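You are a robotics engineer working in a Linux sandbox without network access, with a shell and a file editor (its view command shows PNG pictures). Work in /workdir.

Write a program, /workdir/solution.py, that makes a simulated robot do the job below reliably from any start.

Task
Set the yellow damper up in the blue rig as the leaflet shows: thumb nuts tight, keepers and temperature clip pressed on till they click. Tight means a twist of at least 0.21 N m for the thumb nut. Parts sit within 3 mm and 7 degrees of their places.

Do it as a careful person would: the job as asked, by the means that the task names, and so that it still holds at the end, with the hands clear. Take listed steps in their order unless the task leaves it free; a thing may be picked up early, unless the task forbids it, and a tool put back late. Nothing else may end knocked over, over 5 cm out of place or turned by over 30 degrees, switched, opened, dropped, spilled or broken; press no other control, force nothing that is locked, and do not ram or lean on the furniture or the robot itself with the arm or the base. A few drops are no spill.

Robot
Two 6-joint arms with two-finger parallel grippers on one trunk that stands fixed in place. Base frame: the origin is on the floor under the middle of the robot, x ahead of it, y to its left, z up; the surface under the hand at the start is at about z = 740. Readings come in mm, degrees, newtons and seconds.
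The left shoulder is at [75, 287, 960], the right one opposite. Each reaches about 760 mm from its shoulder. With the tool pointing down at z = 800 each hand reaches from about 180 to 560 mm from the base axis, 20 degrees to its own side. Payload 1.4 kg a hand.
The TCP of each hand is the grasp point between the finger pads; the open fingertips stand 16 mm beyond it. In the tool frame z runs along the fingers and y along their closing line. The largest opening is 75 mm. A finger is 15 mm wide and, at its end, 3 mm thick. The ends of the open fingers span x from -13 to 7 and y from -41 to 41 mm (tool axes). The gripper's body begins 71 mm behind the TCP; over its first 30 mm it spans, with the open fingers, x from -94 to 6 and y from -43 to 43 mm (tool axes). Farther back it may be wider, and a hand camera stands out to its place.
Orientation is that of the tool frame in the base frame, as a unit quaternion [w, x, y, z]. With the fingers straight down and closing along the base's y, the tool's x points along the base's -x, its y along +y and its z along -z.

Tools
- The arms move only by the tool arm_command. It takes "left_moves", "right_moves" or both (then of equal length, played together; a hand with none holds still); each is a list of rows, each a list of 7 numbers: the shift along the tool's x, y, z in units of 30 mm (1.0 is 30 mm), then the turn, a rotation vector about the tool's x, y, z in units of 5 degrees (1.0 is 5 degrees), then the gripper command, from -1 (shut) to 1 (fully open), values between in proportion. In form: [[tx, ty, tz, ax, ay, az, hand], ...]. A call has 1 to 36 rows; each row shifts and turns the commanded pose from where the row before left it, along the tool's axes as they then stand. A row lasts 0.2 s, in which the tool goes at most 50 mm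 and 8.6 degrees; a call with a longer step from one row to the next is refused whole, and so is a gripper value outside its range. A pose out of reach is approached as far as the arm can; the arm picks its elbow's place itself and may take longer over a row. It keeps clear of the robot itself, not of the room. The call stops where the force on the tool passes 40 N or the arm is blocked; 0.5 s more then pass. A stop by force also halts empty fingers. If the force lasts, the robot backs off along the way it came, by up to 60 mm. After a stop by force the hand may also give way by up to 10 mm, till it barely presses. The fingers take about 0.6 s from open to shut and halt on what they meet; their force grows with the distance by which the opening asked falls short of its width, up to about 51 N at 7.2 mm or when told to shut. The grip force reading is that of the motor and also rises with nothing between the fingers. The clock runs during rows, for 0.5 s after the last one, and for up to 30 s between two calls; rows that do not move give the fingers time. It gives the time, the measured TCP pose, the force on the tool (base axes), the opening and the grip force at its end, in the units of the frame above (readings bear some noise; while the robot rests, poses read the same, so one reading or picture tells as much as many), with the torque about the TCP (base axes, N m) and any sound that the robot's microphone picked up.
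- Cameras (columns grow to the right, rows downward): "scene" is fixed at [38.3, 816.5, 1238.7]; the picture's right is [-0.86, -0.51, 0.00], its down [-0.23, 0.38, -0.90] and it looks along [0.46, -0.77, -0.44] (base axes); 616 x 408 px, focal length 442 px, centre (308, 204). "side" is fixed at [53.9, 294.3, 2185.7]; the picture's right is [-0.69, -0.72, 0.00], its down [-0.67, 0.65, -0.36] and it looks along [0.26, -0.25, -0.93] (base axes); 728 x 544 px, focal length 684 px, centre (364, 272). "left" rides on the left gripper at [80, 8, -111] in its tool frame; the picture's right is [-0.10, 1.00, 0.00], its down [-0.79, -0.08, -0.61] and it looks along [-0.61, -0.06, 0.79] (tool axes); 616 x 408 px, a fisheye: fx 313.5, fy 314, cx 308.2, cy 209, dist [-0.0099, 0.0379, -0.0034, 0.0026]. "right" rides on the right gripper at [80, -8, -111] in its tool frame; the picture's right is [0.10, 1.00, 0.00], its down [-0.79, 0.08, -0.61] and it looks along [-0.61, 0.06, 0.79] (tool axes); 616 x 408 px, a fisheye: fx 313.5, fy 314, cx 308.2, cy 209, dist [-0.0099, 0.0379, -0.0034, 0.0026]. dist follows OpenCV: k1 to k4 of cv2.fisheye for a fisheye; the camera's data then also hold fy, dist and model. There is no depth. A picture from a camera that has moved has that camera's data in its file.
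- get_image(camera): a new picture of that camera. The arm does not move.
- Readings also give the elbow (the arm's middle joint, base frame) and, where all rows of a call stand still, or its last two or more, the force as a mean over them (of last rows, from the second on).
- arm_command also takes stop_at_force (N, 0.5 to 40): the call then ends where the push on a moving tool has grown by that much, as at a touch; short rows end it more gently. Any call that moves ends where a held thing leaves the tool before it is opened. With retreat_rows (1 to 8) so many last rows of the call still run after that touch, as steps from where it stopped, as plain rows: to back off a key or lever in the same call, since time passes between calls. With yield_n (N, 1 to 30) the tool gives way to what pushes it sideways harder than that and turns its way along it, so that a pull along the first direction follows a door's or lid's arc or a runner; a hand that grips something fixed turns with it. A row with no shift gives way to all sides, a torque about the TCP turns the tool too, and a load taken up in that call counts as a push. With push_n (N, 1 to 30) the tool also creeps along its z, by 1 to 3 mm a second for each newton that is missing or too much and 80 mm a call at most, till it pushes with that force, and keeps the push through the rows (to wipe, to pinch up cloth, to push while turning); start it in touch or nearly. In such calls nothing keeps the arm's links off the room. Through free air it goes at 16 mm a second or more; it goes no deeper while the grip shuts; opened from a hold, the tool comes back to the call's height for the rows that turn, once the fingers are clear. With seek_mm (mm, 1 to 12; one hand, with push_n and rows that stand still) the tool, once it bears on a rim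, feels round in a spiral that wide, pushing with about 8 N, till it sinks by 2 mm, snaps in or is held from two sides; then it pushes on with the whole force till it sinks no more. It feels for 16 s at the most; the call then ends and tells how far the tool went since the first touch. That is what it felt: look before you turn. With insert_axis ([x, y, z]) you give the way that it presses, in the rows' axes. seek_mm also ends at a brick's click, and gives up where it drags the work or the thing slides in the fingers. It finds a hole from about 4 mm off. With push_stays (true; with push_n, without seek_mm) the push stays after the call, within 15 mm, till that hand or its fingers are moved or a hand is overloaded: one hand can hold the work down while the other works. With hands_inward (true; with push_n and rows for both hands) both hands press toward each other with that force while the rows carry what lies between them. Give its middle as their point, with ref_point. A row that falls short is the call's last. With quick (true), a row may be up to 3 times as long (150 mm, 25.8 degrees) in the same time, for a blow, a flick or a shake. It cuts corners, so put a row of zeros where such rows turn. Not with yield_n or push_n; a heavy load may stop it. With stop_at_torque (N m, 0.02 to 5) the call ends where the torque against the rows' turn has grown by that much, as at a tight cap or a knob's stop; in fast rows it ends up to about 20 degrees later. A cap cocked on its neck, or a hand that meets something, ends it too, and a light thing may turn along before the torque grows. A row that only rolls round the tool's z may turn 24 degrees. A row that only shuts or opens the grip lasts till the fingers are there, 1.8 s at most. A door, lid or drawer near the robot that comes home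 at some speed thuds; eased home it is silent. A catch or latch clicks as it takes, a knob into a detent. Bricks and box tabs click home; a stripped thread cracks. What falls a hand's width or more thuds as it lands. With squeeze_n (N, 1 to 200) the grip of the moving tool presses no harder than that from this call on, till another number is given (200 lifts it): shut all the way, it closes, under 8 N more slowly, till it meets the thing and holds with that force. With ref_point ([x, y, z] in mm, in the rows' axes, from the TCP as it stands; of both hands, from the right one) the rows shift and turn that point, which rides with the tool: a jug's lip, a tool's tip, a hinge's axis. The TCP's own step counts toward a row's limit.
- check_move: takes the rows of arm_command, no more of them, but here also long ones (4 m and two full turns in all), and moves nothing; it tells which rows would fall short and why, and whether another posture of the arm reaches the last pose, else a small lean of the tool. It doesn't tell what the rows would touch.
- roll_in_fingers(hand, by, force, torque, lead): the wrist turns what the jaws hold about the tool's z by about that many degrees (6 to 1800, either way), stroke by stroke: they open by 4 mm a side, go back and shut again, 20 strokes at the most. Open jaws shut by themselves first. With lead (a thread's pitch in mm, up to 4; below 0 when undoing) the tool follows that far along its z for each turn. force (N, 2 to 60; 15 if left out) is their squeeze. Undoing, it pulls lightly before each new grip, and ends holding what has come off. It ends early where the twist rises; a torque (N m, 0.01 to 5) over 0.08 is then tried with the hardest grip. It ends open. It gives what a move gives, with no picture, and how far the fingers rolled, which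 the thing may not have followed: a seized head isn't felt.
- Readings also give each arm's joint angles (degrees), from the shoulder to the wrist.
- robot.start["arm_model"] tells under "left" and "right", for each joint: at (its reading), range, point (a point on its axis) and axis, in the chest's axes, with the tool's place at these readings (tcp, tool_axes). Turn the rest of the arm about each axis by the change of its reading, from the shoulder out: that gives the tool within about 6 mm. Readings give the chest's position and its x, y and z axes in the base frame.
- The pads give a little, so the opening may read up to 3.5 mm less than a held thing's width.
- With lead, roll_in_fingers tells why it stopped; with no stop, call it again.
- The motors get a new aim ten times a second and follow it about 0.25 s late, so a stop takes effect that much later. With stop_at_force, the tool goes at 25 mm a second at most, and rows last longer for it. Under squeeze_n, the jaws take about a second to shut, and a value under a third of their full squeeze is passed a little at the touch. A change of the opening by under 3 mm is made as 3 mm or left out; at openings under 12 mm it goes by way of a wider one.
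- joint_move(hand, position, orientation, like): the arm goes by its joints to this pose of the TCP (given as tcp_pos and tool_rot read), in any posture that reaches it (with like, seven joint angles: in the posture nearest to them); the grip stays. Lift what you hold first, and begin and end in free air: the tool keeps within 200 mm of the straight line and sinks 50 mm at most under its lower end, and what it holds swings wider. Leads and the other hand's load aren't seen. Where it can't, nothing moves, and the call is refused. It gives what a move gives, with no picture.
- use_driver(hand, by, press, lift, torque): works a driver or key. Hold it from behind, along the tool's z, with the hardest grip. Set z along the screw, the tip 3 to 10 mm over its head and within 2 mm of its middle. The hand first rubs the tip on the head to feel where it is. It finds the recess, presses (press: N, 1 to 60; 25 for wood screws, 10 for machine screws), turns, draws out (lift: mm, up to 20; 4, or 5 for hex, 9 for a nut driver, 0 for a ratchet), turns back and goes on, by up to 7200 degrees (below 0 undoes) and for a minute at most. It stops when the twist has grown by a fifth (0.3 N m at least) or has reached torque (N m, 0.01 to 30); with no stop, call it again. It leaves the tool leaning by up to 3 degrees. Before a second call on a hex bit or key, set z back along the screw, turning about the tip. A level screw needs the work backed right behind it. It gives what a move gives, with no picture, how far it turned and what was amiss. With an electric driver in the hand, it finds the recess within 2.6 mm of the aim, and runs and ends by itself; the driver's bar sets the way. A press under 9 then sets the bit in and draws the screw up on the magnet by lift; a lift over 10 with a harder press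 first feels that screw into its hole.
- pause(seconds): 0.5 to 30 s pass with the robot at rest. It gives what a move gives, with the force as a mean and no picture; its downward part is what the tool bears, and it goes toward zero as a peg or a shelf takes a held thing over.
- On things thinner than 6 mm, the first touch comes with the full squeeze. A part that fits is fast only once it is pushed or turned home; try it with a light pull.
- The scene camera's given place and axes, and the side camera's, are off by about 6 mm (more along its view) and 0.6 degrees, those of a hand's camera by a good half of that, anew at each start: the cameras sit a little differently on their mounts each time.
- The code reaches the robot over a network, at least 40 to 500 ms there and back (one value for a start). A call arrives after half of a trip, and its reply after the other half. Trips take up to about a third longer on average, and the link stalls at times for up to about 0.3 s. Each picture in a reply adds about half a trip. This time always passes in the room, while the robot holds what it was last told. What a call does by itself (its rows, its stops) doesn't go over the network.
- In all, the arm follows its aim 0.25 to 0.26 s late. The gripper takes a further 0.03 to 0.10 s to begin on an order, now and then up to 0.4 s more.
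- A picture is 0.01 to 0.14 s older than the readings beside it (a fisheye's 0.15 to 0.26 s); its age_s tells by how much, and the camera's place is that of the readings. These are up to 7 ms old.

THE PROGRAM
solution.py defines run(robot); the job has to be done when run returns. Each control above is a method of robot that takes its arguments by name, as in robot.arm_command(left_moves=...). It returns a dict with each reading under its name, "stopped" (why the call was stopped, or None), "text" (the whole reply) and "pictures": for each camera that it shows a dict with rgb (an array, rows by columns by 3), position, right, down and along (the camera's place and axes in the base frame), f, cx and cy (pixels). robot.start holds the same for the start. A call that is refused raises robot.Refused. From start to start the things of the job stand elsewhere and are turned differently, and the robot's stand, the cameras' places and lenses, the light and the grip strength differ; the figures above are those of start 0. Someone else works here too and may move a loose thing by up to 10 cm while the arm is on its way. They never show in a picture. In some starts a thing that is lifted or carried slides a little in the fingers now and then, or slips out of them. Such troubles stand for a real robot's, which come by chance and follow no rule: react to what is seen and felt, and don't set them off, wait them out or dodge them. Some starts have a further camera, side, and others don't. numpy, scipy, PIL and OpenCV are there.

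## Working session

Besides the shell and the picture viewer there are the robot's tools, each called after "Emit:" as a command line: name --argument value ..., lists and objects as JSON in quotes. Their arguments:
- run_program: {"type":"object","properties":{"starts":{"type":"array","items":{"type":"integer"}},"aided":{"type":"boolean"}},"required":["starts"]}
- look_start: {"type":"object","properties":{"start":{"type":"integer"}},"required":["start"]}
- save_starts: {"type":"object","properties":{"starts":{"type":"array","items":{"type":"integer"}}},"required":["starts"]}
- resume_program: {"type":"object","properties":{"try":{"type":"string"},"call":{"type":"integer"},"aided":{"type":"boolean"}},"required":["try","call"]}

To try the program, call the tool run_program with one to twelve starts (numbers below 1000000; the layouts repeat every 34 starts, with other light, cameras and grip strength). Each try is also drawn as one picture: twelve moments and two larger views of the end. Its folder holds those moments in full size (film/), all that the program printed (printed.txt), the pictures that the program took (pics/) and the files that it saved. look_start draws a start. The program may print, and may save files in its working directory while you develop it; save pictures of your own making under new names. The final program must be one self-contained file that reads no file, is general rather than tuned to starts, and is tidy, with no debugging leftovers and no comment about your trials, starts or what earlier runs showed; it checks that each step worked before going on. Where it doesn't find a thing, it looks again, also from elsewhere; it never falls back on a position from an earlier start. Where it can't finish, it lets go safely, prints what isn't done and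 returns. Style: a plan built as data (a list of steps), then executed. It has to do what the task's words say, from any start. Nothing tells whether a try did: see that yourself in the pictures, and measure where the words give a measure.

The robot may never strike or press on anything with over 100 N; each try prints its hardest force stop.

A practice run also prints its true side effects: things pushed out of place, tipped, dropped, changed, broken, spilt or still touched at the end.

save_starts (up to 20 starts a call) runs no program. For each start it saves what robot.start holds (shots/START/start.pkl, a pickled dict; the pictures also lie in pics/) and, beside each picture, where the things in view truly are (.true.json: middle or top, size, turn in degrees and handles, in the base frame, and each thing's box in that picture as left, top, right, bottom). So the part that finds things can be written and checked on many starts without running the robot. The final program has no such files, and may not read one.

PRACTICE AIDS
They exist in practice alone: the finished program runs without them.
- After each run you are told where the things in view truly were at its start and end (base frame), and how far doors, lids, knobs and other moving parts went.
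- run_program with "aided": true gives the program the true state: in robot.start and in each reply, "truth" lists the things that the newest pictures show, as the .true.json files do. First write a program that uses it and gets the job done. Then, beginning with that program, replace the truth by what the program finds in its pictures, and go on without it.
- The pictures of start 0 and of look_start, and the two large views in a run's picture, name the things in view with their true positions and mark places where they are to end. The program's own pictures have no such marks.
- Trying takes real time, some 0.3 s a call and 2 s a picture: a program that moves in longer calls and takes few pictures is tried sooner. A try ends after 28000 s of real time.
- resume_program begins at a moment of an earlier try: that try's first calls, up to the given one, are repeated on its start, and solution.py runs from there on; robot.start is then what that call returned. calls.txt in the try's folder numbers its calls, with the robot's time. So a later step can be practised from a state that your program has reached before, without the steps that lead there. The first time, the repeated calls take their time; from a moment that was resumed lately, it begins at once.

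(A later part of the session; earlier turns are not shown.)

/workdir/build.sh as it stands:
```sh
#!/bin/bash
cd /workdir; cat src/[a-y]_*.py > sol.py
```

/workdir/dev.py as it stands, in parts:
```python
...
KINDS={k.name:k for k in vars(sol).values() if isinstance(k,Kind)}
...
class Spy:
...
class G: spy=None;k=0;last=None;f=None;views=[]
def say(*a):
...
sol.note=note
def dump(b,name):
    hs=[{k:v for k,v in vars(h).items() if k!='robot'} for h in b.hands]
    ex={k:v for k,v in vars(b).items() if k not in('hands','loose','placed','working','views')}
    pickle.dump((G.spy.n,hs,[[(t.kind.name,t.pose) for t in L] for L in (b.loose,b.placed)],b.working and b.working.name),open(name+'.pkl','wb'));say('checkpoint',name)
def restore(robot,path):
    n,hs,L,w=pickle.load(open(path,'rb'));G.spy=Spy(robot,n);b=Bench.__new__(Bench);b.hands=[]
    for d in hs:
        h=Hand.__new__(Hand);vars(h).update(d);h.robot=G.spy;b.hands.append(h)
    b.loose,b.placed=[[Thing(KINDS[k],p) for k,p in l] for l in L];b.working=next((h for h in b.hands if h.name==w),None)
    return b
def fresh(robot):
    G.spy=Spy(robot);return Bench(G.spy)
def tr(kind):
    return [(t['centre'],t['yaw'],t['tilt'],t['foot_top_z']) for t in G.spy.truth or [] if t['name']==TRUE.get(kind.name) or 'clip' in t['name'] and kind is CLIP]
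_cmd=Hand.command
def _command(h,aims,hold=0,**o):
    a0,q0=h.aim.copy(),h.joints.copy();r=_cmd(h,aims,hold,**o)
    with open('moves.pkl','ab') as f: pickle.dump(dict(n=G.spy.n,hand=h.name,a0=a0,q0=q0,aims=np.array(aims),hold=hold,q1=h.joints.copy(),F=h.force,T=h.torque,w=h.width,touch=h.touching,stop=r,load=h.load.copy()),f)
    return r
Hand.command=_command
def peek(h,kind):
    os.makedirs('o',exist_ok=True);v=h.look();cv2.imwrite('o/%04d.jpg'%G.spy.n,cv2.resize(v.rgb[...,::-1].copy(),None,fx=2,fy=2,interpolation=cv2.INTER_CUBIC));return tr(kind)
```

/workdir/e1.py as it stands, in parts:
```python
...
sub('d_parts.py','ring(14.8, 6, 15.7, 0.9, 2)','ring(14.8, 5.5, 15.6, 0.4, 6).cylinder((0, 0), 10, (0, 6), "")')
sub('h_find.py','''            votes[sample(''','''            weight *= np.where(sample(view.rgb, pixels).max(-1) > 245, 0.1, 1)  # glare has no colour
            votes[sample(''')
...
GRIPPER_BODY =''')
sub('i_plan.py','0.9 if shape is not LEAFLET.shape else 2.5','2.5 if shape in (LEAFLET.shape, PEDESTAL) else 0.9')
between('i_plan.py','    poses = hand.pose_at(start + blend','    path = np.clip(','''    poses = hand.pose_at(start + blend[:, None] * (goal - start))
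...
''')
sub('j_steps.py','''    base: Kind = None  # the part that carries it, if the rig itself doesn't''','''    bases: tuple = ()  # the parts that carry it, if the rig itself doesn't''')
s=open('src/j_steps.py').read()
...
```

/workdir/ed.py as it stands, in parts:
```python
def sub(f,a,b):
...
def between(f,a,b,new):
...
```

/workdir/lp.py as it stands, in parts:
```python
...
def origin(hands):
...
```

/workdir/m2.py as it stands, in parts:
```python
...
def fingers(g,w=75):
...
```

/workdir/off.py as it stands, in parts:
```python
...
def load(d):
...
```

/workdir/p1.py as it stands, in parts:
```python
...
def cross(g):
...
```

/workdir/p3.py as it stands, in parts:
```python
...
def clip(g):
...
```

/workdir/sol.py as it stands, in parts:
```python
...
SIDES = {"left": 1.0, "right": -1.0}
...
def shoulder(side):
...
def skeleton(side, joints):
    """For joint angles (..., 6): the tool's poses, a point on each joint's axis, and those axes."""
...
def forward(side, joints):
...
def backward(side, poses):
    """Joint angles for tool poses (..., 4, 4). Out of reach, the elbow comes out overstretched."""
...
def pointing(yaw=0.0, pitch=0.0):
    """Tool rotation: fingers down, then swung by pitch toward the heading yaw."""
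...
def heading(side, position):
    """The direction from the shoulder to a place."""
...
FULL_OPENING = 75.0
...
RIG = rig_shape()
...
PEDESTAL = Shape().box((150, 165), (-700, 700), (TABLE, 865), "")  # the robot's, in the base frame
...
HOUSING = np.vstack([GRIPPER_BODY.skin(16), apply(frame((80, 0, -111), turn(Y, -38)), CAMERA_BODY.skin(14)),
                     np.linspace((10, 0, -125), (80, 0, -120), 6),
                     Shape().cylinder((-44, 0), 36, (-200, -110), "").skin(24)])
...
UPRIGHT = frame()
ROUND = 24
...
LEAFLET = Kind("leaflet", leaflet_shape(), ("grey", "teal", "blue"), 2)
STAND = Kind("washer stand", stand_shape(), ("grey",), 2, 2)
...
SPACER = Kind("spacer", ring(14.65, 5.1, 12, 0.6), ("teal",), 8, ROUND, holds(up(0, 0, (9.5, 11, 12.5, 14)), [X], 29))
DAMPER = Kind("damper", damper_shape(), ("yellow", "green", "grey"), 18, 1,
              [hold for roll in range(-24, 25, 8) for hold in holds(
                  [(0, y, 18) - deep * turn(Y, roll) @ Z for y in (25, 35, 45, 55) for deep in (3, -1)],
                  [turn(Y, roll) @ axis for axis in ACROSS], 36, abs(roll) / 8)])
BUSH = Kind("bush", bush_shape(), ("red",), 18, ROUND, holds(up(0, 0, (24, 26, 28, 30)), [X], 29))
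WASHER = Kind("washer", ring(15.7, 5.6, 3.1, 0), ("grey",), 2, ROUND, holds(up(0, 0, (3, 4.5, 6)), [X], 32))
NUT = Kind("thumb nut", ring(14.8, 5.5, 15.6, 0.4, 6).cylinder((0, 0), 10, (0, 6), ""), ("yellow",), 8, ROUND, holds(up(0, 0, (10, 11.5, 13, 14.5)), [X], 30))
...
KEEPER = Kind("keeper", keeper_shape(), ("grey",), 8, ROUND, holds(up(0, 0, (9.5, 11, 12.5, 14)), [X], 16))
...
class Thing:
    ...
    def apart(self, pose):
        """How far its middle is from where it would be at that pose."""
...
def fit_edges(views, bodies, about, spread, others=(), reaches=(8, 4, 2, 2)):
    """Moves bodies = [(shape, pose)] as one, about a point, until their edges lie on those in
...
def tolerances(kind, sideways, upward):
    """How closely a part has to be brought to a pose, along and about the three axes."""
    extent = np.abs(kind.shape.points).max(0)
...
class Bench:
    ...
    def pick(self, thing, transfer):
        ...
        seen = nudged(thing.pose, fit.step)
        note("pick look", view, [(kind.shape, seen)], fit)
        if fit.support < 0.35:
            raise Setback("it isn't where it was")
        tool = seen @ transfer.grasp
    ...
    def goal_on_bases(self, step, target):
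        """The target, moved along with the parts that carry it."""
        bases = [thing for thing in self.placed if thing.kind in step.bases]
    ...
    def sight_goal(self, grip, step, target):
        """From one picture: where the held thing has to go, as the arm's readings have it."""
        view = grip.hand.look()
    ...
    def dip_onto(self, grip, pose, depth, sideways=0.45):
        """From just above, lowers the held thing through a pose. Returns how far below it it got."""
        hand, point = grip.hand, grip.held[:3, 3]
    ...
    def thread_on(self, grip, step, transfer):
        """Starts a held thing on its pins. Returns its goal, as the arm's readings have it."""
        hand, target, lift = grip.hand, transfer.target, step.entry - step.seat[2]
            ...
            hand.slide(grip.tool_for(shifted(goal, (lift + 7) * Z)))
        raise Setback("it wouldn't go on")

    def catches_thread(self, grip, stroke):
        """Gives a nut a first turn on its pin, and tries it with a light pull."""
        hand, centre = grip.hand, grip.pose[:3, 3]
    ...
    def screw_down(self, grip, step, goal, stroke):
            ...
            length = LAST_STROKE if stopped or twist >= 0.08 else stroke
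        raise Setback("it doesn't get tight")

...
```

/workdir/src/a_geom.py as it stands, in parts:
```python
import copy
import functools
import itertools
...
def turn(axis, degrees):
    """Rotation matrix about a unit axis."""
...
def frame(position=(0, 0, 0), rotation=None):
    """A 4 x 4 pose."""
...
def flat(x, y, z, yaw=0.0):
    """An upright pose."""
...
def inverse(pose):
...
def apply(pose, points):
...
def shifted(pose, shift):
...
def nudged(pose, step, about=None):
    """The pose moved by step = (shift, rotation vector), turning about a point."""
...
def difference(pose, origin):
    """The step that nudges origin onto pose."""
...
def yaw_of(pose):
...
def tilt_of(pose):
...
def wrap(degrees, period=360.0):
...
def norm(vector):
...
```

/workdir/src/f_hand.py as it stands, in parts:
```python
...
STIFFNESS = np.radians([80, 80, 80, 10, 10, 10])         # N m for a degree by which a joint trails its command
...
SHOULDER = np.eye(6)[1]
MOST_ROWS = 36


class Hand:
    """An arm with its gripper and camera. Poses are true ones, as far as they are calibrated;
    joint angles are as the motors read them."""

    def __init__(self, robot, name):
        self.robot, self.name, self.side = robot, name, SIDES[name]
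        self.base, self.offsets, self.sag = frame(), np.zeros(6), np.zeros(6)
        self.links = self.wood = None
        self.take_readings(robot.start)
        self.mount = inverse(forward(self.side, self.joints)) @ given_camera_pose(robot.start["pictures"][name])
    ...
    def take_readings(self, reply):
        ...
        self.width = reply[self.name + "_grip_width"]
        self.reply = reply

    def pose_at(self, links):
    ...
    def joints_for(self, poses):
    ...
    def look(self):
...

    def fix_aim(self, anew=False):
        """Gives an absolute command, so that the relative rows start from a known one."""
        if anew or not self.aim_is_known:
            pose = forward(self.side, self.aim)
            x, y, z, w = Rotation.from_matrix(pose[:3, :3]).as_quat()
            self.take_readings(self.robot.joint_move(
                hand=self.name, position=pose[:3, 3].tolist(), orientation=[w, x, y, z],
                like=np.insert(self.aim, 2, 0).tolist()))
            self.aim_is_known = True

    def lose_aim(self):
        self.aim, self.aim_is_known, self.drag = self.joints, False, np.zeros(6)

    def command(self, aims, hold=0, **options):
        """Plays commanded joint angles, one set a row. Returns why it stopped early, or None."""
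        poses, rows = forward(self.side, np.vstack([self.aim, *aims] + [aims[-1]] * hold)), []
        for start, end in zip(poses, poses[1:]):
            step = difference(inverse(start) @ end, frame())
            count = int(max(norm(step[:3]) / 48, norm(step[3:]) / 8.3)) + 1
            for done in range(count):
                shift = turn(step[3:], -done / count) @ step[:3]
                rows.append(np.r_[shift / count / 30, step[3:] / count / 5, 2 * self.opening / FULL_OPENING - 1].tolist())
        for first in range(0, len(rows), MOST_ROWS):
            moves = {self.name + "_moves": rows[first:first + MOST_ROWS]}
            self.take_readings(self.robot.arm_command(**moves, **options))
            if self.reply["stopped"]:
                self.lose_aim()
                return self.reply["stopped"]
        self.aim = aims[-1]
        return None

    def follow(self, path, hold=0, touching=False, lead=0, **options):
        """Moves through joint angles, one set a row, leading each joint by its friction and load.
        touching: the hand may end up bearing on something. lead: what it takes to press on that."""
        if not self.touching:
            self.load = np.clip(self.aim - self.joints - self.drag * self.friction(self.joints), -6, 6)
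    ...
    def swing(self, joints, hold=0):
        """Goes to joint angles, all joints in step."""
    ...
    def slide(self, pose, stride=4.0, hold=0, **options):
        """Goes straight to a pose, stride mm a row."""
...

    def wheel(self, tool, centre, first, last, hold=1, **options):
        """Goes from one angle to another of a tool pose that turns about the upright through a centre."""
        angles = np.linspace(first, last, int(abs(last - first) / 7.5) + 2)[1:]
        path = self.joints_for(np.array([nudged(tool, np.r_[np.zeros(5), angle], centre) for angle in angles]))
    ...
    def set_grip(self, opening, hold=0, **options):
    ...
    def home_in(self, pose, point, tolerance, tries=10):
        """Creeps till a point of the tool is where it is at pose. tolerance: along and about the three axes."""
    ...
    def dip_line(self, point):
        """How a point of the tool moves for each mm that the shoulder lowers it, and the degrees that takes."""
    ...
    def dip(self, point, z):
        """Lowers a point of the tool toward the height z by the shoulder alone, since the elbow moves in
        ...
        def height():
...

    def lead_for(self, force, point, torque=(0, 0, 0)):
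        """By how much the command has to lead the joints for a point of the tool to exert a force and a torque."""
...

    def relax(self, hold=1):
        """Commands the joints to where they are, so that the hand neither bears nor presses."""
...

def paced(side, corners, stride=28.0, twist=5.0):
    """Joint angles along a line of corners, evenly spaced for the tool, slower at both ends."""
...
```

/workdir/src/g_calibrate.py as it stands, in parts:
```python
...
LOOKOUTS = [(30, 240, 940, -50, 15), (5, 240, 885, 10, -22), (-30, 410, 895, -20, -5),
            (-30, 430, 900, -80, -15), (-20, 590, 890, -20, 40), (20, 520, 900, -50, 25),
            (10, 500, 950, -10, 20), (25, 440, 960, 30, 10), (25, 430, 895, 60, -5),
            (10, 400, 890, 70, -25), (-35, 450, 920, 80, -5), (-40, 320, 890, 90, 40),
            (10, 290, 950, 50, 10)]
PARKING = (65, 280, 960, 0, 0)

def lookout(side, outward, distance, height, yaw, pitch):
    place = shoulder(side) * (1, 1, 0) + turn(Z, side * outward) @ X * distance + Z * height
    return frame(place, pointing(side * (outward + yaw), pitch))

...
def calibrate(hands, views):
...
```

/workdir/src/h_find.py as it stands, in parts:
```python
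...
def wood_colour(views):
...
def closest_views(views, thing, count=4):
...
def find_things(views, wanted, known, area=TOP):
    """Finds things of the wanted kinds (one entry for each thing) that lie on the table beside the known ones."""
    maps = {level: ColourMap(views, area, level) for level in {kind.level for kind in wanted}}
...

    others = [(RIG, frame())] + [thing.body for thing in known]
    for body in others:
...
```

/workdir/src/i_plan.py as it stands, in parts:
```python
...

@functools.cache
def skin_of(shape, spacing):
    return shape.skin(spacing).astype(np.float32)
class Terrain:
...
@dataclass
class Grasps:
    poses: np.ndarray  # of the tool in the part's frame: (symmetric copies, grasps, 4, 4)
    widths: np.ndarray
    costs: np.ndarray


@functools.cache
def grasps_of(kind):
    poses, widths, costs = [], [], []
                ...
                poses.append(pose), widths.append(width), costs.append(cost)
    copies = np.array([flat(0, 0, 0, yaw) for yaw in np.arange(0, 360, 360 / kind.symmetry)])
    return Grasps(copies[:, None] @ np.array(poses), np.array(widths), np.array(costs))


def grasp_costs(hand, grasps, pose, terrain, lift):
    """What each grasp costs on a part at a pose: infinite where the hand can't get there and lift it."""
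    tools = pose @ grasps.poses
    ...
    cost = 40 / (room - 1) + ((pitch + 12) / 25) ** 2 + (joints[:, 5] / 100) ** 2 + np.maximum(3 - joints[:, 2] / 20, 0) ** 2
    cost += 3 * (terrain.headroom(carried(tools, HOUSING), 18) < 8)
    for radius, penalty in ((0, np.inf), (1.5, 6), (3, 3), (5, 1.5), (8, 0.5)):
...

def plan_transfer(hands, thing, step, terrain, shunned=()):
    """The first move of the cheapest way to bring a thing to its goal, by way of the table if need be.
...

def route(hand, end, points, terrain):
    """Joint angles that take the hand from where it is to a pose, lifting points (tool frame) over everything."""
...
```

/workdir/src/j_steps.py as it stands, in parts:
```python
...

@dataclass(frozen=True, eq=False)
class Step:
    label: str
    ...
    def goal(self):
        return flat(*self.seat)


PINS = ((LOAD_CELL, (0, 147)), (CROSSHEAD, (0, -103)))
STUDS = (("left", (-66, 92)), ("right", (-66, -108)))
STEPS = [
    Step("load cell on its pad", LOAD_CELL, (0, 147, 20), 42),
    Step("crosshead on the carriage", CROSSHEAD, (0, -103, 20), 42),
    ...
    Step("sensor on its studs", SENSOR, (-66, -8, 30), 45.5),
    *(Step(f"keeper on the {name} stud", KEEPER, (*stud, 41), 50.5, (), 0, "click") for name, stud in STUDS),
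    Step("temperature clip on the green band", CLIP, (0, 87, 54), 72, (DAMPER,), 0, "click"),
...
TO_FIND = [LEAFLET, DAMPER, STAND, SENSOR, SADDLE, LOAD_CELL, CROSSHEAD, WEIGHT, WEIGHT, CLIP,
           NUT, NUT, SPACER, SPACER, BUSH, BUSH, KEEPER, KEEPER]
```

```bash
cd /workdir; cp -r src src_bak1; python - <<'E'
from ed import *
# hand
sub('f_hand.py','''MOST_ROWS = 36

''','''MOST_ROWS = 36
MOST_LEAD = 9.0  # a joint that trails its command by more for long counts as blocked


class Setback(Exception):
    """A move didn't come off; the step may be tried again."""

''')
sub('f_hand.py','''        self.links = self.wood = None
''','''        self.links, self.wood, self.heard = None, None, ""
''')
sub('f_hand.py','''        self.reply = reply
''','''        self.heard += str(reply.get("heard", ""))
''')
between('f_hand.py','    def fix_aim','    def follow','''    def fix_aim(self, anew=False):
        """Gives an absolute command, so that the relative rows start from a known one."""
        if anew or not self.aim_is_known:
            pose = forward(self.side, self.aim)
            x, y, z, w = Rotation.from_matrix(pose[:3, :3]).as_quat()
            with contextlib.suppress(self.robot.Refused):
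                self.take_readings(self.robot.joint_move(
                    hand=self.name, position=pose[:3, 3].tolist(), orientation=[w, x, y, z],
                    like=np.insert(self.aim, 2, 0).tolist()))
                self.aim_is_known = True

    def lose_aim(self):
        self.aim, self.aim_is_known, self.drag = self.joints, False, np.zeros(6)

    def command(self, aims, hold=0, may_stop=False, **options):
        """Plays commanded joint angles, one set a row. Returns why it stopped early, or None."""
        poses, rows = forward(self.side, np.vstack([self.aim, *aims] + [aims[-1]] * hold)), []
        for start, end in zip(poses, poses[1:]):
            step = difference(inverse(start) @ end, frame())
            count = int(max(norm(step[:3]) / 48, norm(step[3:]) / 8.3)) + 1
            for done in range(count):
                shift = turn(step[3:], -done / count) @ step[:3]
                rows.append(np.r_[shift / count / 30, step[3:] / count / 5, 2 * self.opening / FULL_OPENING - 1].tolist())
        for first in range(0, len(rows), MOST_ROWS):
            reply = self.robot.arm_command(**{self.name + "_moves": rows[first:first + MOST_ROWS]}, **options)
            self.take_readings(reply)
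            if reply["stopped"]:
                self.lose_aim()
                if may_stop:
                    return reply["stopped"]
                raise Setback(reply["stopped"])
        self.aim = aims[-1]
        return None

''')
sub('f_hand.py','''    def wheel(self, tool, centre, first, last, hold=1, **options):''','''    def wheel(self, tool, centre, first, last, stride=7.5, hold=1, **options):''')
sub('f_hand.py','int(abs(last - first) / 7.5)','int(abs(last - first) / stride)')
between('f_hand.py','    def lead_for','    def relax','''    def push(self, joints, force, point):
        """At these joint angles, presses down for a second with a point of the tool."""
        lead = force * leads_to_press(self.side, joints + self.offsets, point)
        lasting = lead * min(1, MOST_LEAD / np.abs(lead).max())
        self.fix_aim()
        self.touching = True
        self.command(joints + np.array([lasting] * 3 + [lead] * 3 + [lasting, lead / force]), may_stop=True)

''')
sub('f_hand.py','''def paced(''','''def leads_to_press(side, joints, point):
    """By how much the command has to lead joint angles (..., 6) for each newton that a point presses down with."""
    poses, points, axes = skeleton(side, joints)
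    tip = (poses[..., :3, :3] @ point[..., None])[..., 0] + poses[..., :3, 3]
    return -np.cross(axes, tip[..., None, :] - points)[..., 2] / 1000 / STIFFNESS


def paced(''')
sub('a_geom.py','import copy\n','import contextlib\nimport copy\n')
# planner
between('i_plan.py','@dataclass\nclass Grasps','@functools.cache\ndef grasps_of','''class Grasps:
    def __init__(self, kind, poses, widths, costs):
        copies = np.array([flat(0, 0, 0, yaw) for yaw in np.arange(0, 360, 360 / kind.symmetry)])
        self.poses = copies[:, None] @ np.array(poses)  # of the tool in the part's frame: (copies, grasps, 4, 4)
        self.widths, self.costs = np.array(widths), np.array(costs)


''')
sub('i_plan.py','''    copies = np.array([flat(0, 0, 0, yaw) for yaw in np.arange(0, 360, 360 / kind.symmetry)])
    return Grasps(copies[:, None] @ np.array(poses), np.array(widths), np.array(costs))
''','''    return Grasps(kind, poses, widths, costs)
''')
sub('i_plan.py','''def grasp_costs(hand, grasps, pose, terrain, lift):
    """What each grasp costs on a part at a pose: infinite where the hand can't get there and lift it."""''','''def grasp_costs(hand, grasps, pose, terrain, lift=15, push=0):
    """What each grasp costs on a part at a pose: infinite where the hand can't get there and lift it.
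    push: the newtons with which the part has to be pressed down."""''')
sub('i_plan.py','''    cost += 3 * (terrain''','''    leads = leads_to_press(hand.side, joints + hand.offsets, (pose[:3, 3] - tools[:, None, :3, 3] @ np.eye(3))[:, 0, None] @ tools[:, :3, :3] @ np.eye(3))
    cost += 3 * (terrain''')
E
python - <<'E'
from ed import *
s=open('/workdir/src/i_plan.py').read()
i=s.index('    leads = leads_to_press');j=s.index('    cost += 3 * (terrain')
s=s[:i]+'''    origins = np.linalg.inv(grasps.poses[chosen])[:, :3, 3]
    cost += 2 * (push * np.abs(leads_to_press(hand.side, joints + hand.offsets, origins)).max(-1) / MOST_LEAD) ** 3
'''+s[j:]
open('/workdir/src/i_plan.py','w').write(s)
between('i_plan.py','def plan_transfer','def route','''def resting_places(kind, terrain, spots):
    """Poses in which a part can be set down on the table, at these spots or at free ones."""
    skin = skin_of(kind.shape, 4.0)
    spots = [spot * (1, 1, 0) for spot in spots] + terrain.free_spots(min(kind.shape.reach, 25) + 10, 8)
    for spot, rest in itertools.product(spots, kind.rests):
        for yaw in np.arange(0, 360 / kind.symmetry if rest is UPRIGHT else 360, 15):
            pose = flat(*spot, yaw) @ rest
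            points = apply(pose, skin)
            if terrain.within(8)[terrain.index(points)].max() < 1 and points[:, 0].min() > TOP[0, 0] + 15:
                yield pose


def goal_costs(hand, grasps, step, terrain):
    """What each grasp costs where the step ends, and how far it can turn the part there."""
    costs = grasp_costs(hand, grasps, shifted(step.goal, step.drop * Z), terrain,
                        step.entry - step.seat[2] - step.drop + 8, 30 * (step.finish == "click"))
    return strokes(costs) if step.finish == "screw" else (costs, np.zeros_like(costs))


def plan_transfer(hands, thing, step, terrain, shunned=()):
    """The first move of the cheapest way to bring a thing to its goal, by way of the table if need be.
    shunned: (hand, tool pose) of grasps that have failed."""
    grasps = grasps_of(thing.kind)

    def costs_at(pose):
        return np.array([grasp_costs(hand, grasps, pose, terrain) for hand in hands])

    start = costs_at(thing.pose)
    for hand, tool in shunned:
        alike = np.einsum("sgij,ij->sg", (thing.pose @ grasps.poses)[..., :3, :3], tool[:3, :3]) > 2.9
        start[hands.index(hand)] += 4 * alike
    last_costs, stroke_angles = np.swapaxes([goal_costs(hand, grasps, step, terrain) for hand in hands], 0, 1)
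    targets, ends, onward = [step.goal], [last_costs], np.zeros(1)
    if (start.min(1) + last_costs.min(1) + grasps.costs).min() > REGRASP_COST + 6 and not step.carries(thing):
        targets += resting_places(thing.kind, terrain, [thing.pose[:3, 3]])
        ends += map(costs_at, targets[1:])
        best = np.array([end.min(1) for end in ends])
        onward = np.r_[0, np.full(len(targets) - 1, np.inf)]
        for _ in range(3):
            by_grasp = (best + onward[:, None, None]).min(0) + grasps.costs
            onward[1:] = REGRASP_COST + (best[1:] + by_grasp).min((1, 2), initial=np.inf)
    totals = np.array([end.min(1) for end in ends]) + onward[:, None, None] + start.min(1) + grasps.costs
    target, hand, grasp = np.unravel_index(totals.argmin(), totals.shape)
    if not np.isfinite(totals.min()):
        return None
    copies = [costs[hand, :, grasp].argmin() for costs in (start, ends[target])]
    first, last = grasps.poses[copies, grasp]
    return Transfer(hands[hand], first, grasps.widths[grasp], targets[target] @ last @ inverse(first), target == 0,
                    stroke_angles[hand, copies[1], grasp], totals.min())


''')
sub('j_steps.py','''        return flat(*self.seat)
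''','''        return flat(*self.seat)

    def carries(self, thing):
        """Whether a thing is on this step's pins, at whatever height."""
        return (norm(thing.pose[:2, 3] - self.seat[:2]) < 4 and tilt_of(thing.pose) < 12
                and self.seat[2] - 4 < thing.pose[2, 3] < self.entry + 1)
''')
sub('j_steps.py','(*stud, 41), 50.5','(*stud, 42), 50.5')
E
cat > src/k_bench.py <<'E'
# ---------------------------------------------------------------- the bench: what is where, and how to get there

def note(*words):
    pass


def surest_fit(views, thing, about, spreads, others=()):
    """Fits a thing to views with the first of the spreads, or with a later, wider one if that is clearly better."""
    best = None
    for spread, reaches in zip(spreads, ((6, 3, 2), (14, 8, 4, 2, 2))):
        fit = fit_edges(views, [thing.body], about, spread, others, reaches)
        if best is None or fit.support > best.support + 0.08:
            best = fit
    return best


class Bench:
    def __init__(self, robot):
        self.hands = [Hand(robot, name) for name in SIDES]
        self.loose, self.placed = [], []
        self.working = None
        self.chance = np.random.default_rng(0)

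    def bodies(self, *without):
        return [(RIG, frame())] + [thing.body for thing in self.loose + self.placed if thing not in without]

    def terrain(self, *without):
        return Terrain(self.bodies(*without) + [(PEDESTAL, self.hands[0].base)])

    def survey(self):
        """Looks all over the table, calibrates the arms on the rig, and finds the parts."""
        views = []
        for hand in self.hands:
            hand.fix_aim()
            hand.swing(lookout(hand.side, *PARKING))
        for hand in self.hands:
            for place in LOOKOUTS:
                hand.swing(lookout(hand.side, *place), 1)
                views.append(hand.look())
            hand.swing(lookout(hand.side, *PARKING))
        calibrate(self.hands, views)
        for hand in self.hands:
            hand.wood = wood_colour([view for view in views if view.hand is hand])
        self.take_stock(views, TOP)
        return views

    def take_stock(self, views, area):
        """Brings up to date what lies in an area that the views show."""
        for thing in list(self.loose):
            inside = np.all((area[:, 0] < thing.pose[:2, 3]) & (thing.pose[:2, 3] < area[:, 1]))
            if inside and thing.kind is not LEAFLET:
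                seen = Thing(thing.kind, thing.pose)
                fit = settle(closest_views(views, seen), seen, self.bodies(thing), (4, 2, 2), 1.5)
                if fit.count > 20 and fit.support < 0.3:
                    self.loose.remove(thing)
        self.loose += find_things(views, [kind for kind in self.missing() if kind is not WASHER], self.bodies(), area)
        for stand, y in itertools.product([thing for thing in self.loose if thing.kind is STAND], (-30, 30)):
            washer = Thing(WASHER, stand.pose @ flat(0, y, 19))
            if WASHER in self.missing() and all(thing.apart(washer.pose) > 10 for thing in self.loose if thing.kind is WASHER):
                fit = settle(closest_views(views, washer), washer, self.bodies(stand), (4, 2, 2), 1)
                note("washer", fit.support, fit.count, fit.step)
                self.loose += [washer] * (fit.support > 0.3)
        self.loose += find_things(views, [kind for kind in self.missing() if kind is WASHER], self.bodies(), area)
        note("missing", [kind.name for kind in self.missing()])

    def missing(self):
        kinds = list(TO_FIND)
        for thing in self.loose + self.placed:
            kinds.remove(thing.kind)
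        return kinds

    def search(self, area):
        """Looks over an area from new places, and takes stock of it."""
        area, views = np.clip(area, TOP[:, :1], TOP[:, 1:]), []
        counts = np.maximum(np.ptp(area, axis=1) // 170, 2).astype(int)
        xs, ys = (np.linspace(*span, 2 * count + 1)[1::2] for span, count in zip(area, counts))
        for column, y in enumerate(ys):
            for x in xs[::(-1) ** column]:
                point = np.array([x, y, 10]) + (20, 20, 0) * self.chance.uniform(-1, 1, 3)
                views += self.inspect(self.nearest_hand(point), point, distance=230)
        if views:
            self.take_stock(views, area)

    def nearest_hand(self, point):
        return min(self.hands, key=lambda hand: norm(apply(hand.base, shoulder(hand.side)) - point) - 40 * (hand is self.working))

    def travel(self, hand, pose, grip=None):
        """Goes over everything to a pose, with what the hand holds."""
        if self.working is not hand:
            self.park()
        self.working = hand
        points = [finger_points(hand.opening, 0), HOUSING]
        if grip:
            points.append(apply(grip.held, skin_of(grip.thing.kind.shape, 8.0)))
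        hand.fix_aim(anew=True)
        path = route(hand, pose, np.vstack(points), self.terrain(grip and grip.thing))
        hand.follow(path, 1)
        if np.abs(hand.joints - path[-1]).max() > 8:
            hand.lose_aim()
            raise Setback("the arm didn't get where it was sent")

    def park(self):
        """Takes the working hand out of the way."""
        if self.working:
            self.travel(self.working, self.working.pose_at(lookout(self.working.side, *PARKING)))
            self.working = None

    def inspect(self, hand, point, count=1, distance=170.0):
        """Views of a point from above, from different sides."""
        views, tools = [], viewpoints(hand, point, self.terrain(), distance)
        sights = (tools @ hand.mount)[:, :3, 3] - point
        sights /= norm(sights)[:, None]
        costs = 12 * (1 - sights[:, 2]) + norm(hand.joints_for(tools) - hand.joints) / 60 + self.chance.random(len(tools))
        for _ in range(count if len(tools) else 0):
            best = costs.argmin()
            self.travel(hand, tools[best])
            views.append(hand.look())
            costs += 60 * np.maximum(sights @ sights[best] - 0.85, 0)
        return views

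    def sight_rig(self, view):
        """How the rig is seen to be shifted from where the arm's readings have it."""
        eye = view.pose[:3, 3]
        fit = fit_edges([view], [(RIG, frame())], eye, (0.8, 0.8, 0.8, 0.25, 0.25, 0.25), self.bodies()[1:], (5, 3, 2))
        note("rig", view, [(RIG, nudged(frame(), fit.step, eye))], fit)
        return nudged(frame(), fit.step, eye)


E
cat > src/l_fitter.py <<'E'
# ---------------------------------------------------------------- fitting the parts

ATTEMPTS = 6
HOPS = [(0, 0), (-2.5, 0), (2.5, 0), (0, 2.5), (0, -2.5), (0, 0), (-5, 0), (5, 0)]  # outward, sideways
PUSHES = (18, 26, 34, 42, 50, 58)                                                   # N
THREAD_PITCH, MOST_TURNING = 1.5, 2600
TIGHT = 0.42  # N m, twice what the task asks


@dataclass
class Grip:
    hand: Hand
    thing: Thing
    taken: np.ndarray  # the thing's pose in the tool frame when the fingers shut, or since it last slid
    width: float

    def __post_init__(self):
        self.held, self.origin = self.taken, self.thing.pose

    @property
    def pose(self):
        return self.hand.pose @ self.held

    @property
    def holds(self):
        return self.hand.opening == 0 and self.hand.width > max(self.width - 4, 2)

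    @property
    def grasps(self):
        return Grasps(self.thing.kind, [inverse(self.held)], [self.width], [0])

    def tool_for(self, pose):
        return pose @ inverse(self.held)

    def check(self):
        if not self.holds:
            raise Setback("it slipped out of the fingers")
        self.thing.pose = self.pose


def tolerances(kind, sideways, upward):
    """How closely a part has to be brought to a pose, along and about the three axes."""
    extent = np.abs(kind.shape.points).max(0)
    spin = 3 if kind.symmetry == ROUND else np.clip(57 * sideways / extent[:2].max(), 0.25, 1)
    return np.r_[sideways, sideways, upward, np.clip(70 / extent[1::-1], 0.6, 1.5), spin]


class Fitter(Bench):
    def __init__(self, robot):
        super().__init__(robot)
        self.grip = self.doubtful = None
        self.shunned = []

    def carry_out(self, step):
        """Does a step, starting it anew after each setback. Returns whether it is done."""
        self.shunned = []
        for _ in range(ATTEMPTS):
            try:
                self.put_right(step)
                self.fit(step)
                return True
            except Setback as setback:
                print(f"{step.label}: {setback}")
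                note("SETBACK", str(setback))
        return False

    def fit(self, step):
        thing, transfer = self.choose(step)
        while not transfer.final:
            self.set_down(self.take_hold(thing, transfer), transfer.target)
            thing, transfer = self.choose(step)
        on_pins = step.carries(thing)
        grip = self.take_hold(thing, transfer)
        goal = shifted(grip.pose, (step.seat[2] - grip.pose[2, 3]) * Z)
        if not on_pins or step.finish == "screw" and not self.catches_thread(grip, transfer.stroke):
            goal = self.thread_on(grip, step, transfer)
        {"rest": self.lower, "click": self.press_home, "screw": self.screw_down}[step.finish](grip, step, goal, transfer)
        self.let_go(grip)
        self.confirm(thing, step, self.goal_on_bases(step, transfer.target), grip.hand)

    def choose(self, step):
        """The part for a step, the leftmost first as the steps go from left to right, and how to move it."""
        if not any(thing.kind is step.kind for thing in self.loose):
            self.search(TOP)
        things = [thing for thing in self.loose if thing.kind is step.kind]
        for thing in sorted(things, key=lambda thing: (not step.carries(thing), -thing.pose[1, 3])):
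            transfer = plan_transfer(self.hands, thing, step, self.terrain(thing), self.shunned)
            if transfer:
                note("==", step.label, transfer.hand.name, transfer.cost, transfer.width, transfer.final, transfer.stroke, "pitch",
                     -np.degrees(np.arcsin((thing.pose @ transfer.grasp)[2, 0])), "at", apply(transfer.grasp, FINGER_END), thing.pose[:3, 3])
                return thing, transfer
        raise Setback("no hand can take it" if things else "it is nowhere to be seen")

    def put_right(self, step):
        """After a setback: frees the hand, and finds the part again."""
        grip, hand = self.grip, self.working
        if grip and grip.holds and not step.carries(Thing(step.kind, grip.pose)):
            hand.relax()
            self.put_aside(grip)
        elif grip:
            self.let_go(grip)
        if self.doubtful:
            self.find_again(self.doubtful, step)
            self.doubtful = None

    def find_again(self, thing, step):
        place = thing.pose[:3, 3]
        if thing in self.loose:
            self.loose.remove(thing)
        if step.carries(thing):
            views = self.inspect_on_rig(self.nearest_hand(place), thing, 2)
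            heights = np.arange(step.seat[2], step.entry + 3, 3)
            tries = [Thing(thing.kind, shifted(thing.pose, (z - place[2]) * Z)) for z in heights]
            fits = [fit_edges(views, [one.body], one.pose[:3, 3], (1, 1, 2, 1, 1, 1), self.bodies(), (4, 2, 2)) for one in tries]
            best = np.argmax([fit.support for fit in fits])
            note("on pins?", [round(fit.support, 2) for fit in fits])
            if fits[best].support > 0.4:
                self.loose.append(Thing(thing.kind, nudged(tries[best].pose, fits[best].step)))
                return
        self.search(place[:2, None] + (-150, 150))
        if thing.kind in self.missing():
            self.search(TOP)

    def take_hold(self, thing, transfer):
        hand, kind = transfer.hand, thing.kind
        hand.opening = min(transfer.width + 2 * GAP, FULL_OPENING)
        self.travel(hand, shifted(thing.pose @ transfer.grasp, 30 * Z))
        view, self.doubtful = hand.look(), thing
        spin = 0 if kind.symmetry == ROUND else 60 / kind.shape.reach
        spreads = [(0.8, 0.8, 0.6, 0, 0, spin), (5, 5, 0.6, 0, 0, 4 * spin)]
        fit = surest_fit([view], thing, thing.pose[:3, 3], spreads, self.bodies(thing))
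        seen = nudged(thing.pose, fit.step)
        note("pick look", view, [(kind.shape, seen)], fit)
        if fit.support < 0.35 or thing.apart(seen) > 6:
            raise Setback("it isn't where it was")
        tool = seen @ transfer.grasp
        self.shunned.append((hand, tool))
        self.grip = grip = Grip(hand, thing, inverse(transfer.grasp), transfer.width)
        for lift, tolerance in ((14, (1.2, 1.2, 4, 2, 2, 1.5)), (0, (1.2, 1.2, 1.3, 1.5, 1.5, 1.5))):
            hand.slide(shifted(tool, lift * Z), hold=1)
            hand.home_in(shifted(tool, lift * Z), FINGER_END, tolerance)
        hand.set_grip(0, 1)
        note("shut", hand.width, transfer.width, difference(hand.pose @ frame(FINGER_END), tool @ frame(FINGER_END)))
        if abs(hand.width + 1 - transfer.width) > 3.5:
            hand.set_grip(min(transfer.width + 2 * GAP, FULL_OPENING), 2)
            raise Setback("the fingers didn't shut on it as they should")
        pinch = inverse(hand.pose) @ tool @ frame(FINGER_END)
        squared = np.r_[-pinch[1, 3] * Y, np.degrees(np.cross(pinch[:3, 1], Y))]
        grip.held = grip.taken = nudged(inverse(hand.pose) @ seen, squared, pinch[:3, 3])
        grip.width = hand.width
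        return grip

    def carry(self, grip, pose):
        """Lifts the held thing and takes it to a pose."""
        grip.hand.slide(shifted(grip.hand.pose, 30 * Z), 6)
        grip.check()
        self.travel(grip.hand, grip.tool_for(pose), grip)

    def set_down(self, grip, pose):
        self.carry(grip, shifted(pose, 20 * Z))
        self.sight_held(grip.hand.look(), grip)
        self.dip_onto(grip, pose, 3, 1.0)
        self.let_go(grip)
        grip.thing.pose, self.doubtful = frame((*grip.thing.pose[:2, 3], pose[2, 3]), pose[:3, :3]), None

    def put_aside(self, grip):
        """Sets the held thing down on the table wherever that is easiest."""
        terrain, grasps = self.terrain(grip.thing), grip.grasps
        places = [grip.origin, *resting_places(grip.thing.kind, terrain, [grip.origin[:3, 3]])]
        costs = np.array([grasp_costs(grip.hand, grasps, place, terrain)[:, 0] for place in places])
        place, turned = np.unravel_index(costs.argmin(), costs.shape)
        self.set_down(grip, places[place] @ grasps.poses[turned, 0] @ grip.held)

    def let_go(self, grip):
        hand = grip.hand
        hand.relax()
        grip.thing.pose, self.grip = grip.pose, None
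        hand.set_grip(min(grip.width + 2 * GAP + 1, FULL_OPENING), 2)
        hand.slide(shifted(hand.pose, 30 * Z), 6)

    def sight_held(self, view, grip):
        """Finds how the thing sits in the fingers. Returns whether it has slid."""
        grip.check()
        tool, thing = grip.hand.pose, Thing(grip.thing.kind, grip.hand.pose @ grip.taken)
        about, axes = apply(tool, FINGER_END), np.kron(np.eye(2), tool[:3, :3])
        spreads = [axes * np.square(spread) @ axes.T for spread in ((0.8, 0.5, 0.8, 0.5, 1.5, 0.5), (4, 0.5, 4, 1, 8, 1))]
        fit = surest_fit([view], thing, about, spreads)
        grip.held = inverse(tool) @ nudged(thing.pose, fit.step, about)
        note("held", view, [(thing.kind.shape, grip.pose)], fit)
        slid = norm(fit.step[:3]) > 3 or norm(fit.step[3:]) > 5
        if slid:
            grip.taken = grip.held
        return slid

    def sight_base(self, view, rig, base):
        """Finds how far a placed part has shifted within its play."""
        others = [(shape, rig @ pose) for shape, pose in self.bodies(base)[1:]]
        pose = rig @ base.pose
        fit = fit_edges([view], [(base.kind.shape, pose)], pose[:3, 3], (1, 0.5, 0, 0, 0, 1), others, (4, 2, 2))
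        if fit.support > 0.3:
            base.pose = inverse(rig) @ nudged(pose, fit.step)
        note("base", view, [(base.kind.shape, rig @ base.pose)], fit)

    def goal_on_bases(self, step, target):
        """The target, moved along with the parts that carry it."""
        bases = [thing for thing in self.placed if thing.kind in step.bases]
        if not bases:
            return target
        seats = np.array([next(other.seat for other in STEPS if other.kind is base.kind) for base in bases])
        shifts = (np.array([base.pose[:3, 3] for base in bases]) - seats) * (1, 1, 0)
        spin = np.degrees(np.polyfit(seats[:, 1], -shifts[:, 0], 1)[0]) if len(bases) > 1 else 0
        return nudged(target, np.r_[shifts.mean(0), 0, 0, spin])

    def sight_goal(self, grip, step, target):
        """From one picture: where the held thing has to go, as the arm's readings have it."""
        view = grip.hand.look()
        if self.sight_held(view, grip):
            grasps = Grasps(step.kind, [inverse(step.goal) @ grip.tool_for(target)], [grip.width], [0])
            if np.isinf(goal_costs(grip.hand, grasps, step, self.terrain(grip.thing))[0][0, 0]):
                raise Setback("it has slid too far in the fingers")
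        rig = self.sight_rig(view)
        for base in self.placed:
            if base.kind in step.bases:
                self.sight_base(view, rig, base)
        return rig @ self.goal_on_bases(step, target)

    def hover(self, grip, pose, sideways, upward):
        tool = grip.tool_for(pose)
        grip.hand.slide(tool, hold=1)
        grip.hand.home_in(tool, grip.held[:3, 3], tolerances(grip.thing.kind, sideways, upward))

    def dip_onto(self, grip, pose, depth, sideways=0.45):
        """From just above, lowers the held thing through a pose. Returns how far below it it got."""
        hand, point = grip.hand, grip.held[:3, 3]
        line = hand.dip_line(point)[0]
        self.hover(grip, shifted(pose, -3.5 * line), 1.0, 2)
        hand.home_in(grip.tool_for(shifted(pose, (pose[2, 3] - max(grip.pose[2, 3], pose[2, 3] + 1.5)) * line)), point,
                     tolerances(grip.thing.kind, sideways, 1.5))
        before = difference(grip.pose, pose)
        sunk = pose[2, 3] - hand.dip(point, pose[2, 3] - depth)
        note("dip", before[:3] + before[2] * line, before[2:], "->", difference(grip.pose, pose)[:3], hand.force)
        return sunk

    def thread_on(self, grip, step, transfer):
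        """Starts a held thing on its pins. Returns its goal, as the arm's readings have it."""
        hand, target, lift = grip.hand, transfer.target, step.entry - step.seat[2]
        self.carry(grip, shifted(target, (lift + 12) * Z))
        self.hover(grip, shifted(self.sight_goal(grip, step, target), (lift + 6) * Z), 1.5, 3)
        for hop in HOPS:
            goal = self.sight_goal(grip, step, target)
            goal = shifted(goal, turn(Z, heading(hand.side, apply(inverse(hand.base), goal[:3, 3]))) @ (*hop, 0))
            sunk = self.dip_onto(grip, shifted(goal, lift * Z), 8)
            if self.catches_thread(grip, transfer.stroke) if step.finish == "screw" else sunk > 4:
                return goal
            hand.slide(grip.tool_for(shifted(goal, (lift + 7) * Z)))
        raise Setback("it wouldn't go on")

    def lower(self, grip, step, goal, transfer):
        """Slides a thing down its pins."""
        if step.kind is DAMPER:  # its eyes are much wider than the pins
            self.hover(grip, shifted(goal, 6 * Z), 1, 2)
            self.dip_onto(grip, self.sight_goal(grip, step, transfer.target), 3)
        else:
            grip.hand.slide(grip.tool_for(shifted(goal, (step.drop - 2) * Z)), 4, 2, touching=True)
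        note("down", difference(grip.pose, goal), grip.hand.force)

    def press_home(self, grip, step, goal, transfer):
        """Presses a thing on, harder each time, till it clicks."""
        hand = grip.hand
        hand.heard = ""
        if grip.pose[2, 3] > goal[2, 3] + 4:
            hand.slide(grip.tool_for(goal), 3, 2, touching=True)
        joints = hand.joints
        note("down", difference(grip.pose, goal), grip.hand.force)
        for force in PUSHES:
            hand.push(joints, force, grip.held[:3, 3])
            note("push", force, hand.heard, difference(grip.pose, goal), hand.force)
            if "snap" in hand.heard or "click" in hand.heard:
                return
            grip.check()
        raise Setback("it didn't click")

    def catches_thread(self, grip, stroke):
        """Gives a nut a first turn on its pin, and tries it with a light pull."""
        hand, centre = grip.hand, grip.pose[:3, 3]
        lead = 3 * leads_to_press(hand.side, hand.joints + hand.offsets, grip.held[:3, 3])
        hand.wheel(hand.pose, centre, 0, -min(stroke, 45), touching=True, lead=lead, may_stop=True, stop_at_torque=TIGHT)
        low = grip.pose[2, 3]
        hand.slide(shifted(hand.pose, 10 * Z), hold=2, touching=True)
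        note("pulled", grip.pose[2, 3] - low, grip.pose[:3, 3] - centre)
        return grip.pose[2, 3] - low < 3.5

    def screw_down(self, grip, step, goal, transfer):
        """Turns a nut that has caught its thread, stroke by stroke, till two strokes running stop at the twist."""
        hand, stroke, turned, stops = grip.hand, transfer.stroke, 0, 0
        first = min(grip.pose[2, 3], step.entry - 1) - step.seat[2]
        while turned < MOST_TURNING:
            left = max(first - THREAD_PITCH * turned / 360, 0)
            nut = shifted(goal, left * Z)
            tool, centre = grip.tool_for(nut), nut[:3, 3]
            hand.relax()
            hand.set_grip(grip.width + 2 * GAP, 1)
            hand.wheel(tool, centre, wrap(yaw_of(grip.pose) - yaw_of(nut)), 0, hold=2)
            hand.set_grip(0, 1)
            grip.check()
            stopped = hand.wheel(tool, centre, 0, -stroke, 7.5 if left > 1 else 2.5 if stops else 4, touching=True,
                                 may_stop=True, stop_at_torque=TIGHT)
            angle = abs(wrap(yaw_of(nut) - yaw_of(grip.pose)))
            turned += angle
            stops = stops + 1 if stopped and "torque" in stopped else 0
            note("stroke", angle, stopped, turned, hand.torque, grip.pose[:3, 3] - centre, hand.heard)
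            if stops > 1 and angle < 30:
                return
        raise Setback("it doesn't get tight")

    def inspect_on_rig(self, hand, thing, count):
        """Views of a thing on the rig, with their poses set right by the rig; of a long thing, of both ends."""
        reach = thing.kind.shape.reach
        ends = [(0, reach - 20, 20), (0, 20 - reach, 20)] if reach > 100 else [(0, 0, 10)]
        views = [view for end in ends for view in self.inspect(hand, apply(thing.pose, end), count // len(ends))]
        for view in views:
            view.pose = inverse(self.sight_rig(view)) @ view.pose
        return views

    def confirm(self, thing, step, goal, hand):
        """Checks by sight that a thing sits in its place."""
        thing.pose = goal
        view = hand.look()
        view.pose = inverse(self.sight_rig(view)) @ view.pose
        play = (1.5, 1.5, 3, 0.5, 0.5, 1.5) if thing.kind.symmetry < ROUND else (0.7, 0.7, 3, 0.5, 0.5, 0)
        for views in ([view], None)[thing.kind.shape.reach > 100:]:
            views = views or self.inspect_on_rig(hand, thing, 2)
            fit = fit_edges(views, [thing.body], goal[:3, 3], play, self.bodies(thing))
            for view in views:
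                note("after", view, [(thing.kind.shape, nudged(goal, fit.step))], fit)
            if fit.support > 0.35 and norm(fit.step[:2]) < 3 and abs(fit.step[2]) < 2.5:
                thing.pose, self.doubtful = nudged(goal, fit.step * (1, 1, 0, 0, 0, 1)), None
                self.loose.remove(thing)
                self.placed.append(thing)
                return
        raise Setback("it doesn't sit in its place")

    def stand_down(self, step):
        """Lets go of anything still held, and takes the hands clear."""
        self.doubtful = None
        for _ in range(3):
            with contextlib.suppress(Setback):
                self.put_right(step)
                self.park()
                return


E
cat > src/m_run.py <<'E'
def run(robot):
    fitter, to_do = Fitter(robot), list(STEPS)
    try:
        fitter.survey()
        while to_do and fitter.carry_out(to_do[0]):
            print("done:", to_do.pop(0).label)
    except (Setback, robot.Refused) as trouble:
        print("gave up:", trouble)
    fitter.stand_down((to_do or STEPS)[0])
    for step in to_do:
        print("NOT done:", step.label)
E
python - <<'E'
from ed import *
sub('g_calibrate.py','''    return frame(place, pointing(side * (outward + yaw), pitch))''','''    return backward(side, frame(place, pointing(side * (outward + yaw), pitch)))''')
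sub('g_calibrate.py','''def lookout(side, outward, distance, height, yaw, pitch):
''','''def lookout(side, outward, distance, height, yaw, pitch):
    """The joint angles for a place to look from."""
''')
sub('h_find.py','beside the known ones."""','beside the known bodies."""')
sub('h_find.py','others = [(RIG, frame())] + [thing.body for thing in known]','others = list(known)')
sub('j_steps.py','NUT, NUT, SPACER, SPACER, BUSH, BUSH, KEEPER, KEEPER]','NUT, NUT, SPACER, SPACER, BUSH, BUSH, KEEPER, KEEPER, WASHER, WASHER]')
s=open('dev.py').read()
i=s.index('def dump');j=s.index('def tr(')
s=s[:i]+'''def dump(b,name):
    hs=[{k:v for k,v in vars(h).items() if k!='robot'} for h in b.hands]
    pickle.dump((G.spy.n,hs,[[(t.kind.name,t.pose) for t in L] for L in (b.loose,b.placed)],b.working and b.working.name),open(name+'.pkl','wb'));say('checkpoint',name)
def restore(robot,path):
    n,hs,L,w=pickle.load(open(path,'rb'));G.spy=Spy(robot,n);b=Fitter.__new__(Fitter);b.hands=[]
    for d in hs:
        h=Hand.__new__(Hand);h.heard='';vars(h).update(d);h.robot=G.spy;b.hands.append(h)
    b.loose,b.placed=[[Thing(KINDS[k],p) for k,p in l] for l in L];b.working=next((h for h in b.hands if h.name==w),None)
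    b.grip=b.doubtful=None;b.shunned=[];b.chance=np.random.default_rng(0)
    return b
def fresh(robot):
    G.spy=Spy(robot);return Fitter(G.spy)
def survey(b):
    views=b.survey();pickle.dump([dict(hand=v.hand.name,links=v.links,png=cv2.imencode('.png',v.rgb)[1]) for v in views]+[G.spy.start],open('sv.pkl','wb'));dump(b,'c0')
def go(b,first=None,last=18):
    first=len(b.placed) if first is None else first
    for i in range(first,last):
        t=time.process_time();ok=b.carry_out(STEPS[i]);say('STEP',i,'ok' if ok else 'FAILED','cpu',time.process_time()-t,tr(STEPS[i].kind))
        if not ok: print('FAILED',i);break
        dump(b,'c%d'%(i+1))
    if last==18: b.stand_down(STEPS[i])
'''+s[j:]
s=s.replace('''    a0,q0=h.aim.copy(),h.joints.copy();r=_cmd(h,aims,hold,**o)
''','''    a0,q0=h.aim.copy(),h.joints.copy();r=_cmd(h,aims,hold,**o)
''')
open('dev.py','w').write(s)
E
./build.sh; cat > solution.py <<'E'
import sys; sys.path.insert(0,'/workdir')
from dev import *
def run(robot):
    b=restore(robot,'/workdir/runs/035_start0/c14.pkl')
    go(b)
E
OMP_NUM_THREADS=1 python - <<'E'
import sys;sys.path.insert(0,'/workdir')
from dev import *
class R: start={};Refused=Exception
import os;os.chdir('/tmp')
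b=restore(R,'/workdir/runs/035_start0/c14.pkl')
for i in range(14,18):
    step=STEPS[i];th=[t for t in b.loose if t.kind is step.kind][0]
    for k in range(3):
        t=time.time();T=plan_transfer(b.hands,th,step,b.terrain(th));tl=th.pose@T.grasp;te=T.target@T.grasp
        print(step.label,T.hand.name,T.cost,T.final,T.width,tl[:3,2],te[:3,2],T.target[:3,3],T.target[2,2],time.time()-t);th.pose=T.target
        if T.final:break
    b.loose.remove(th);b.placed.append(th)
E
```

```text
Traceback (most recent call last):
  File "<stdin>", line 9, in <module>
AttributeError: 'NoneType' object has no attribute 'grasp'
```

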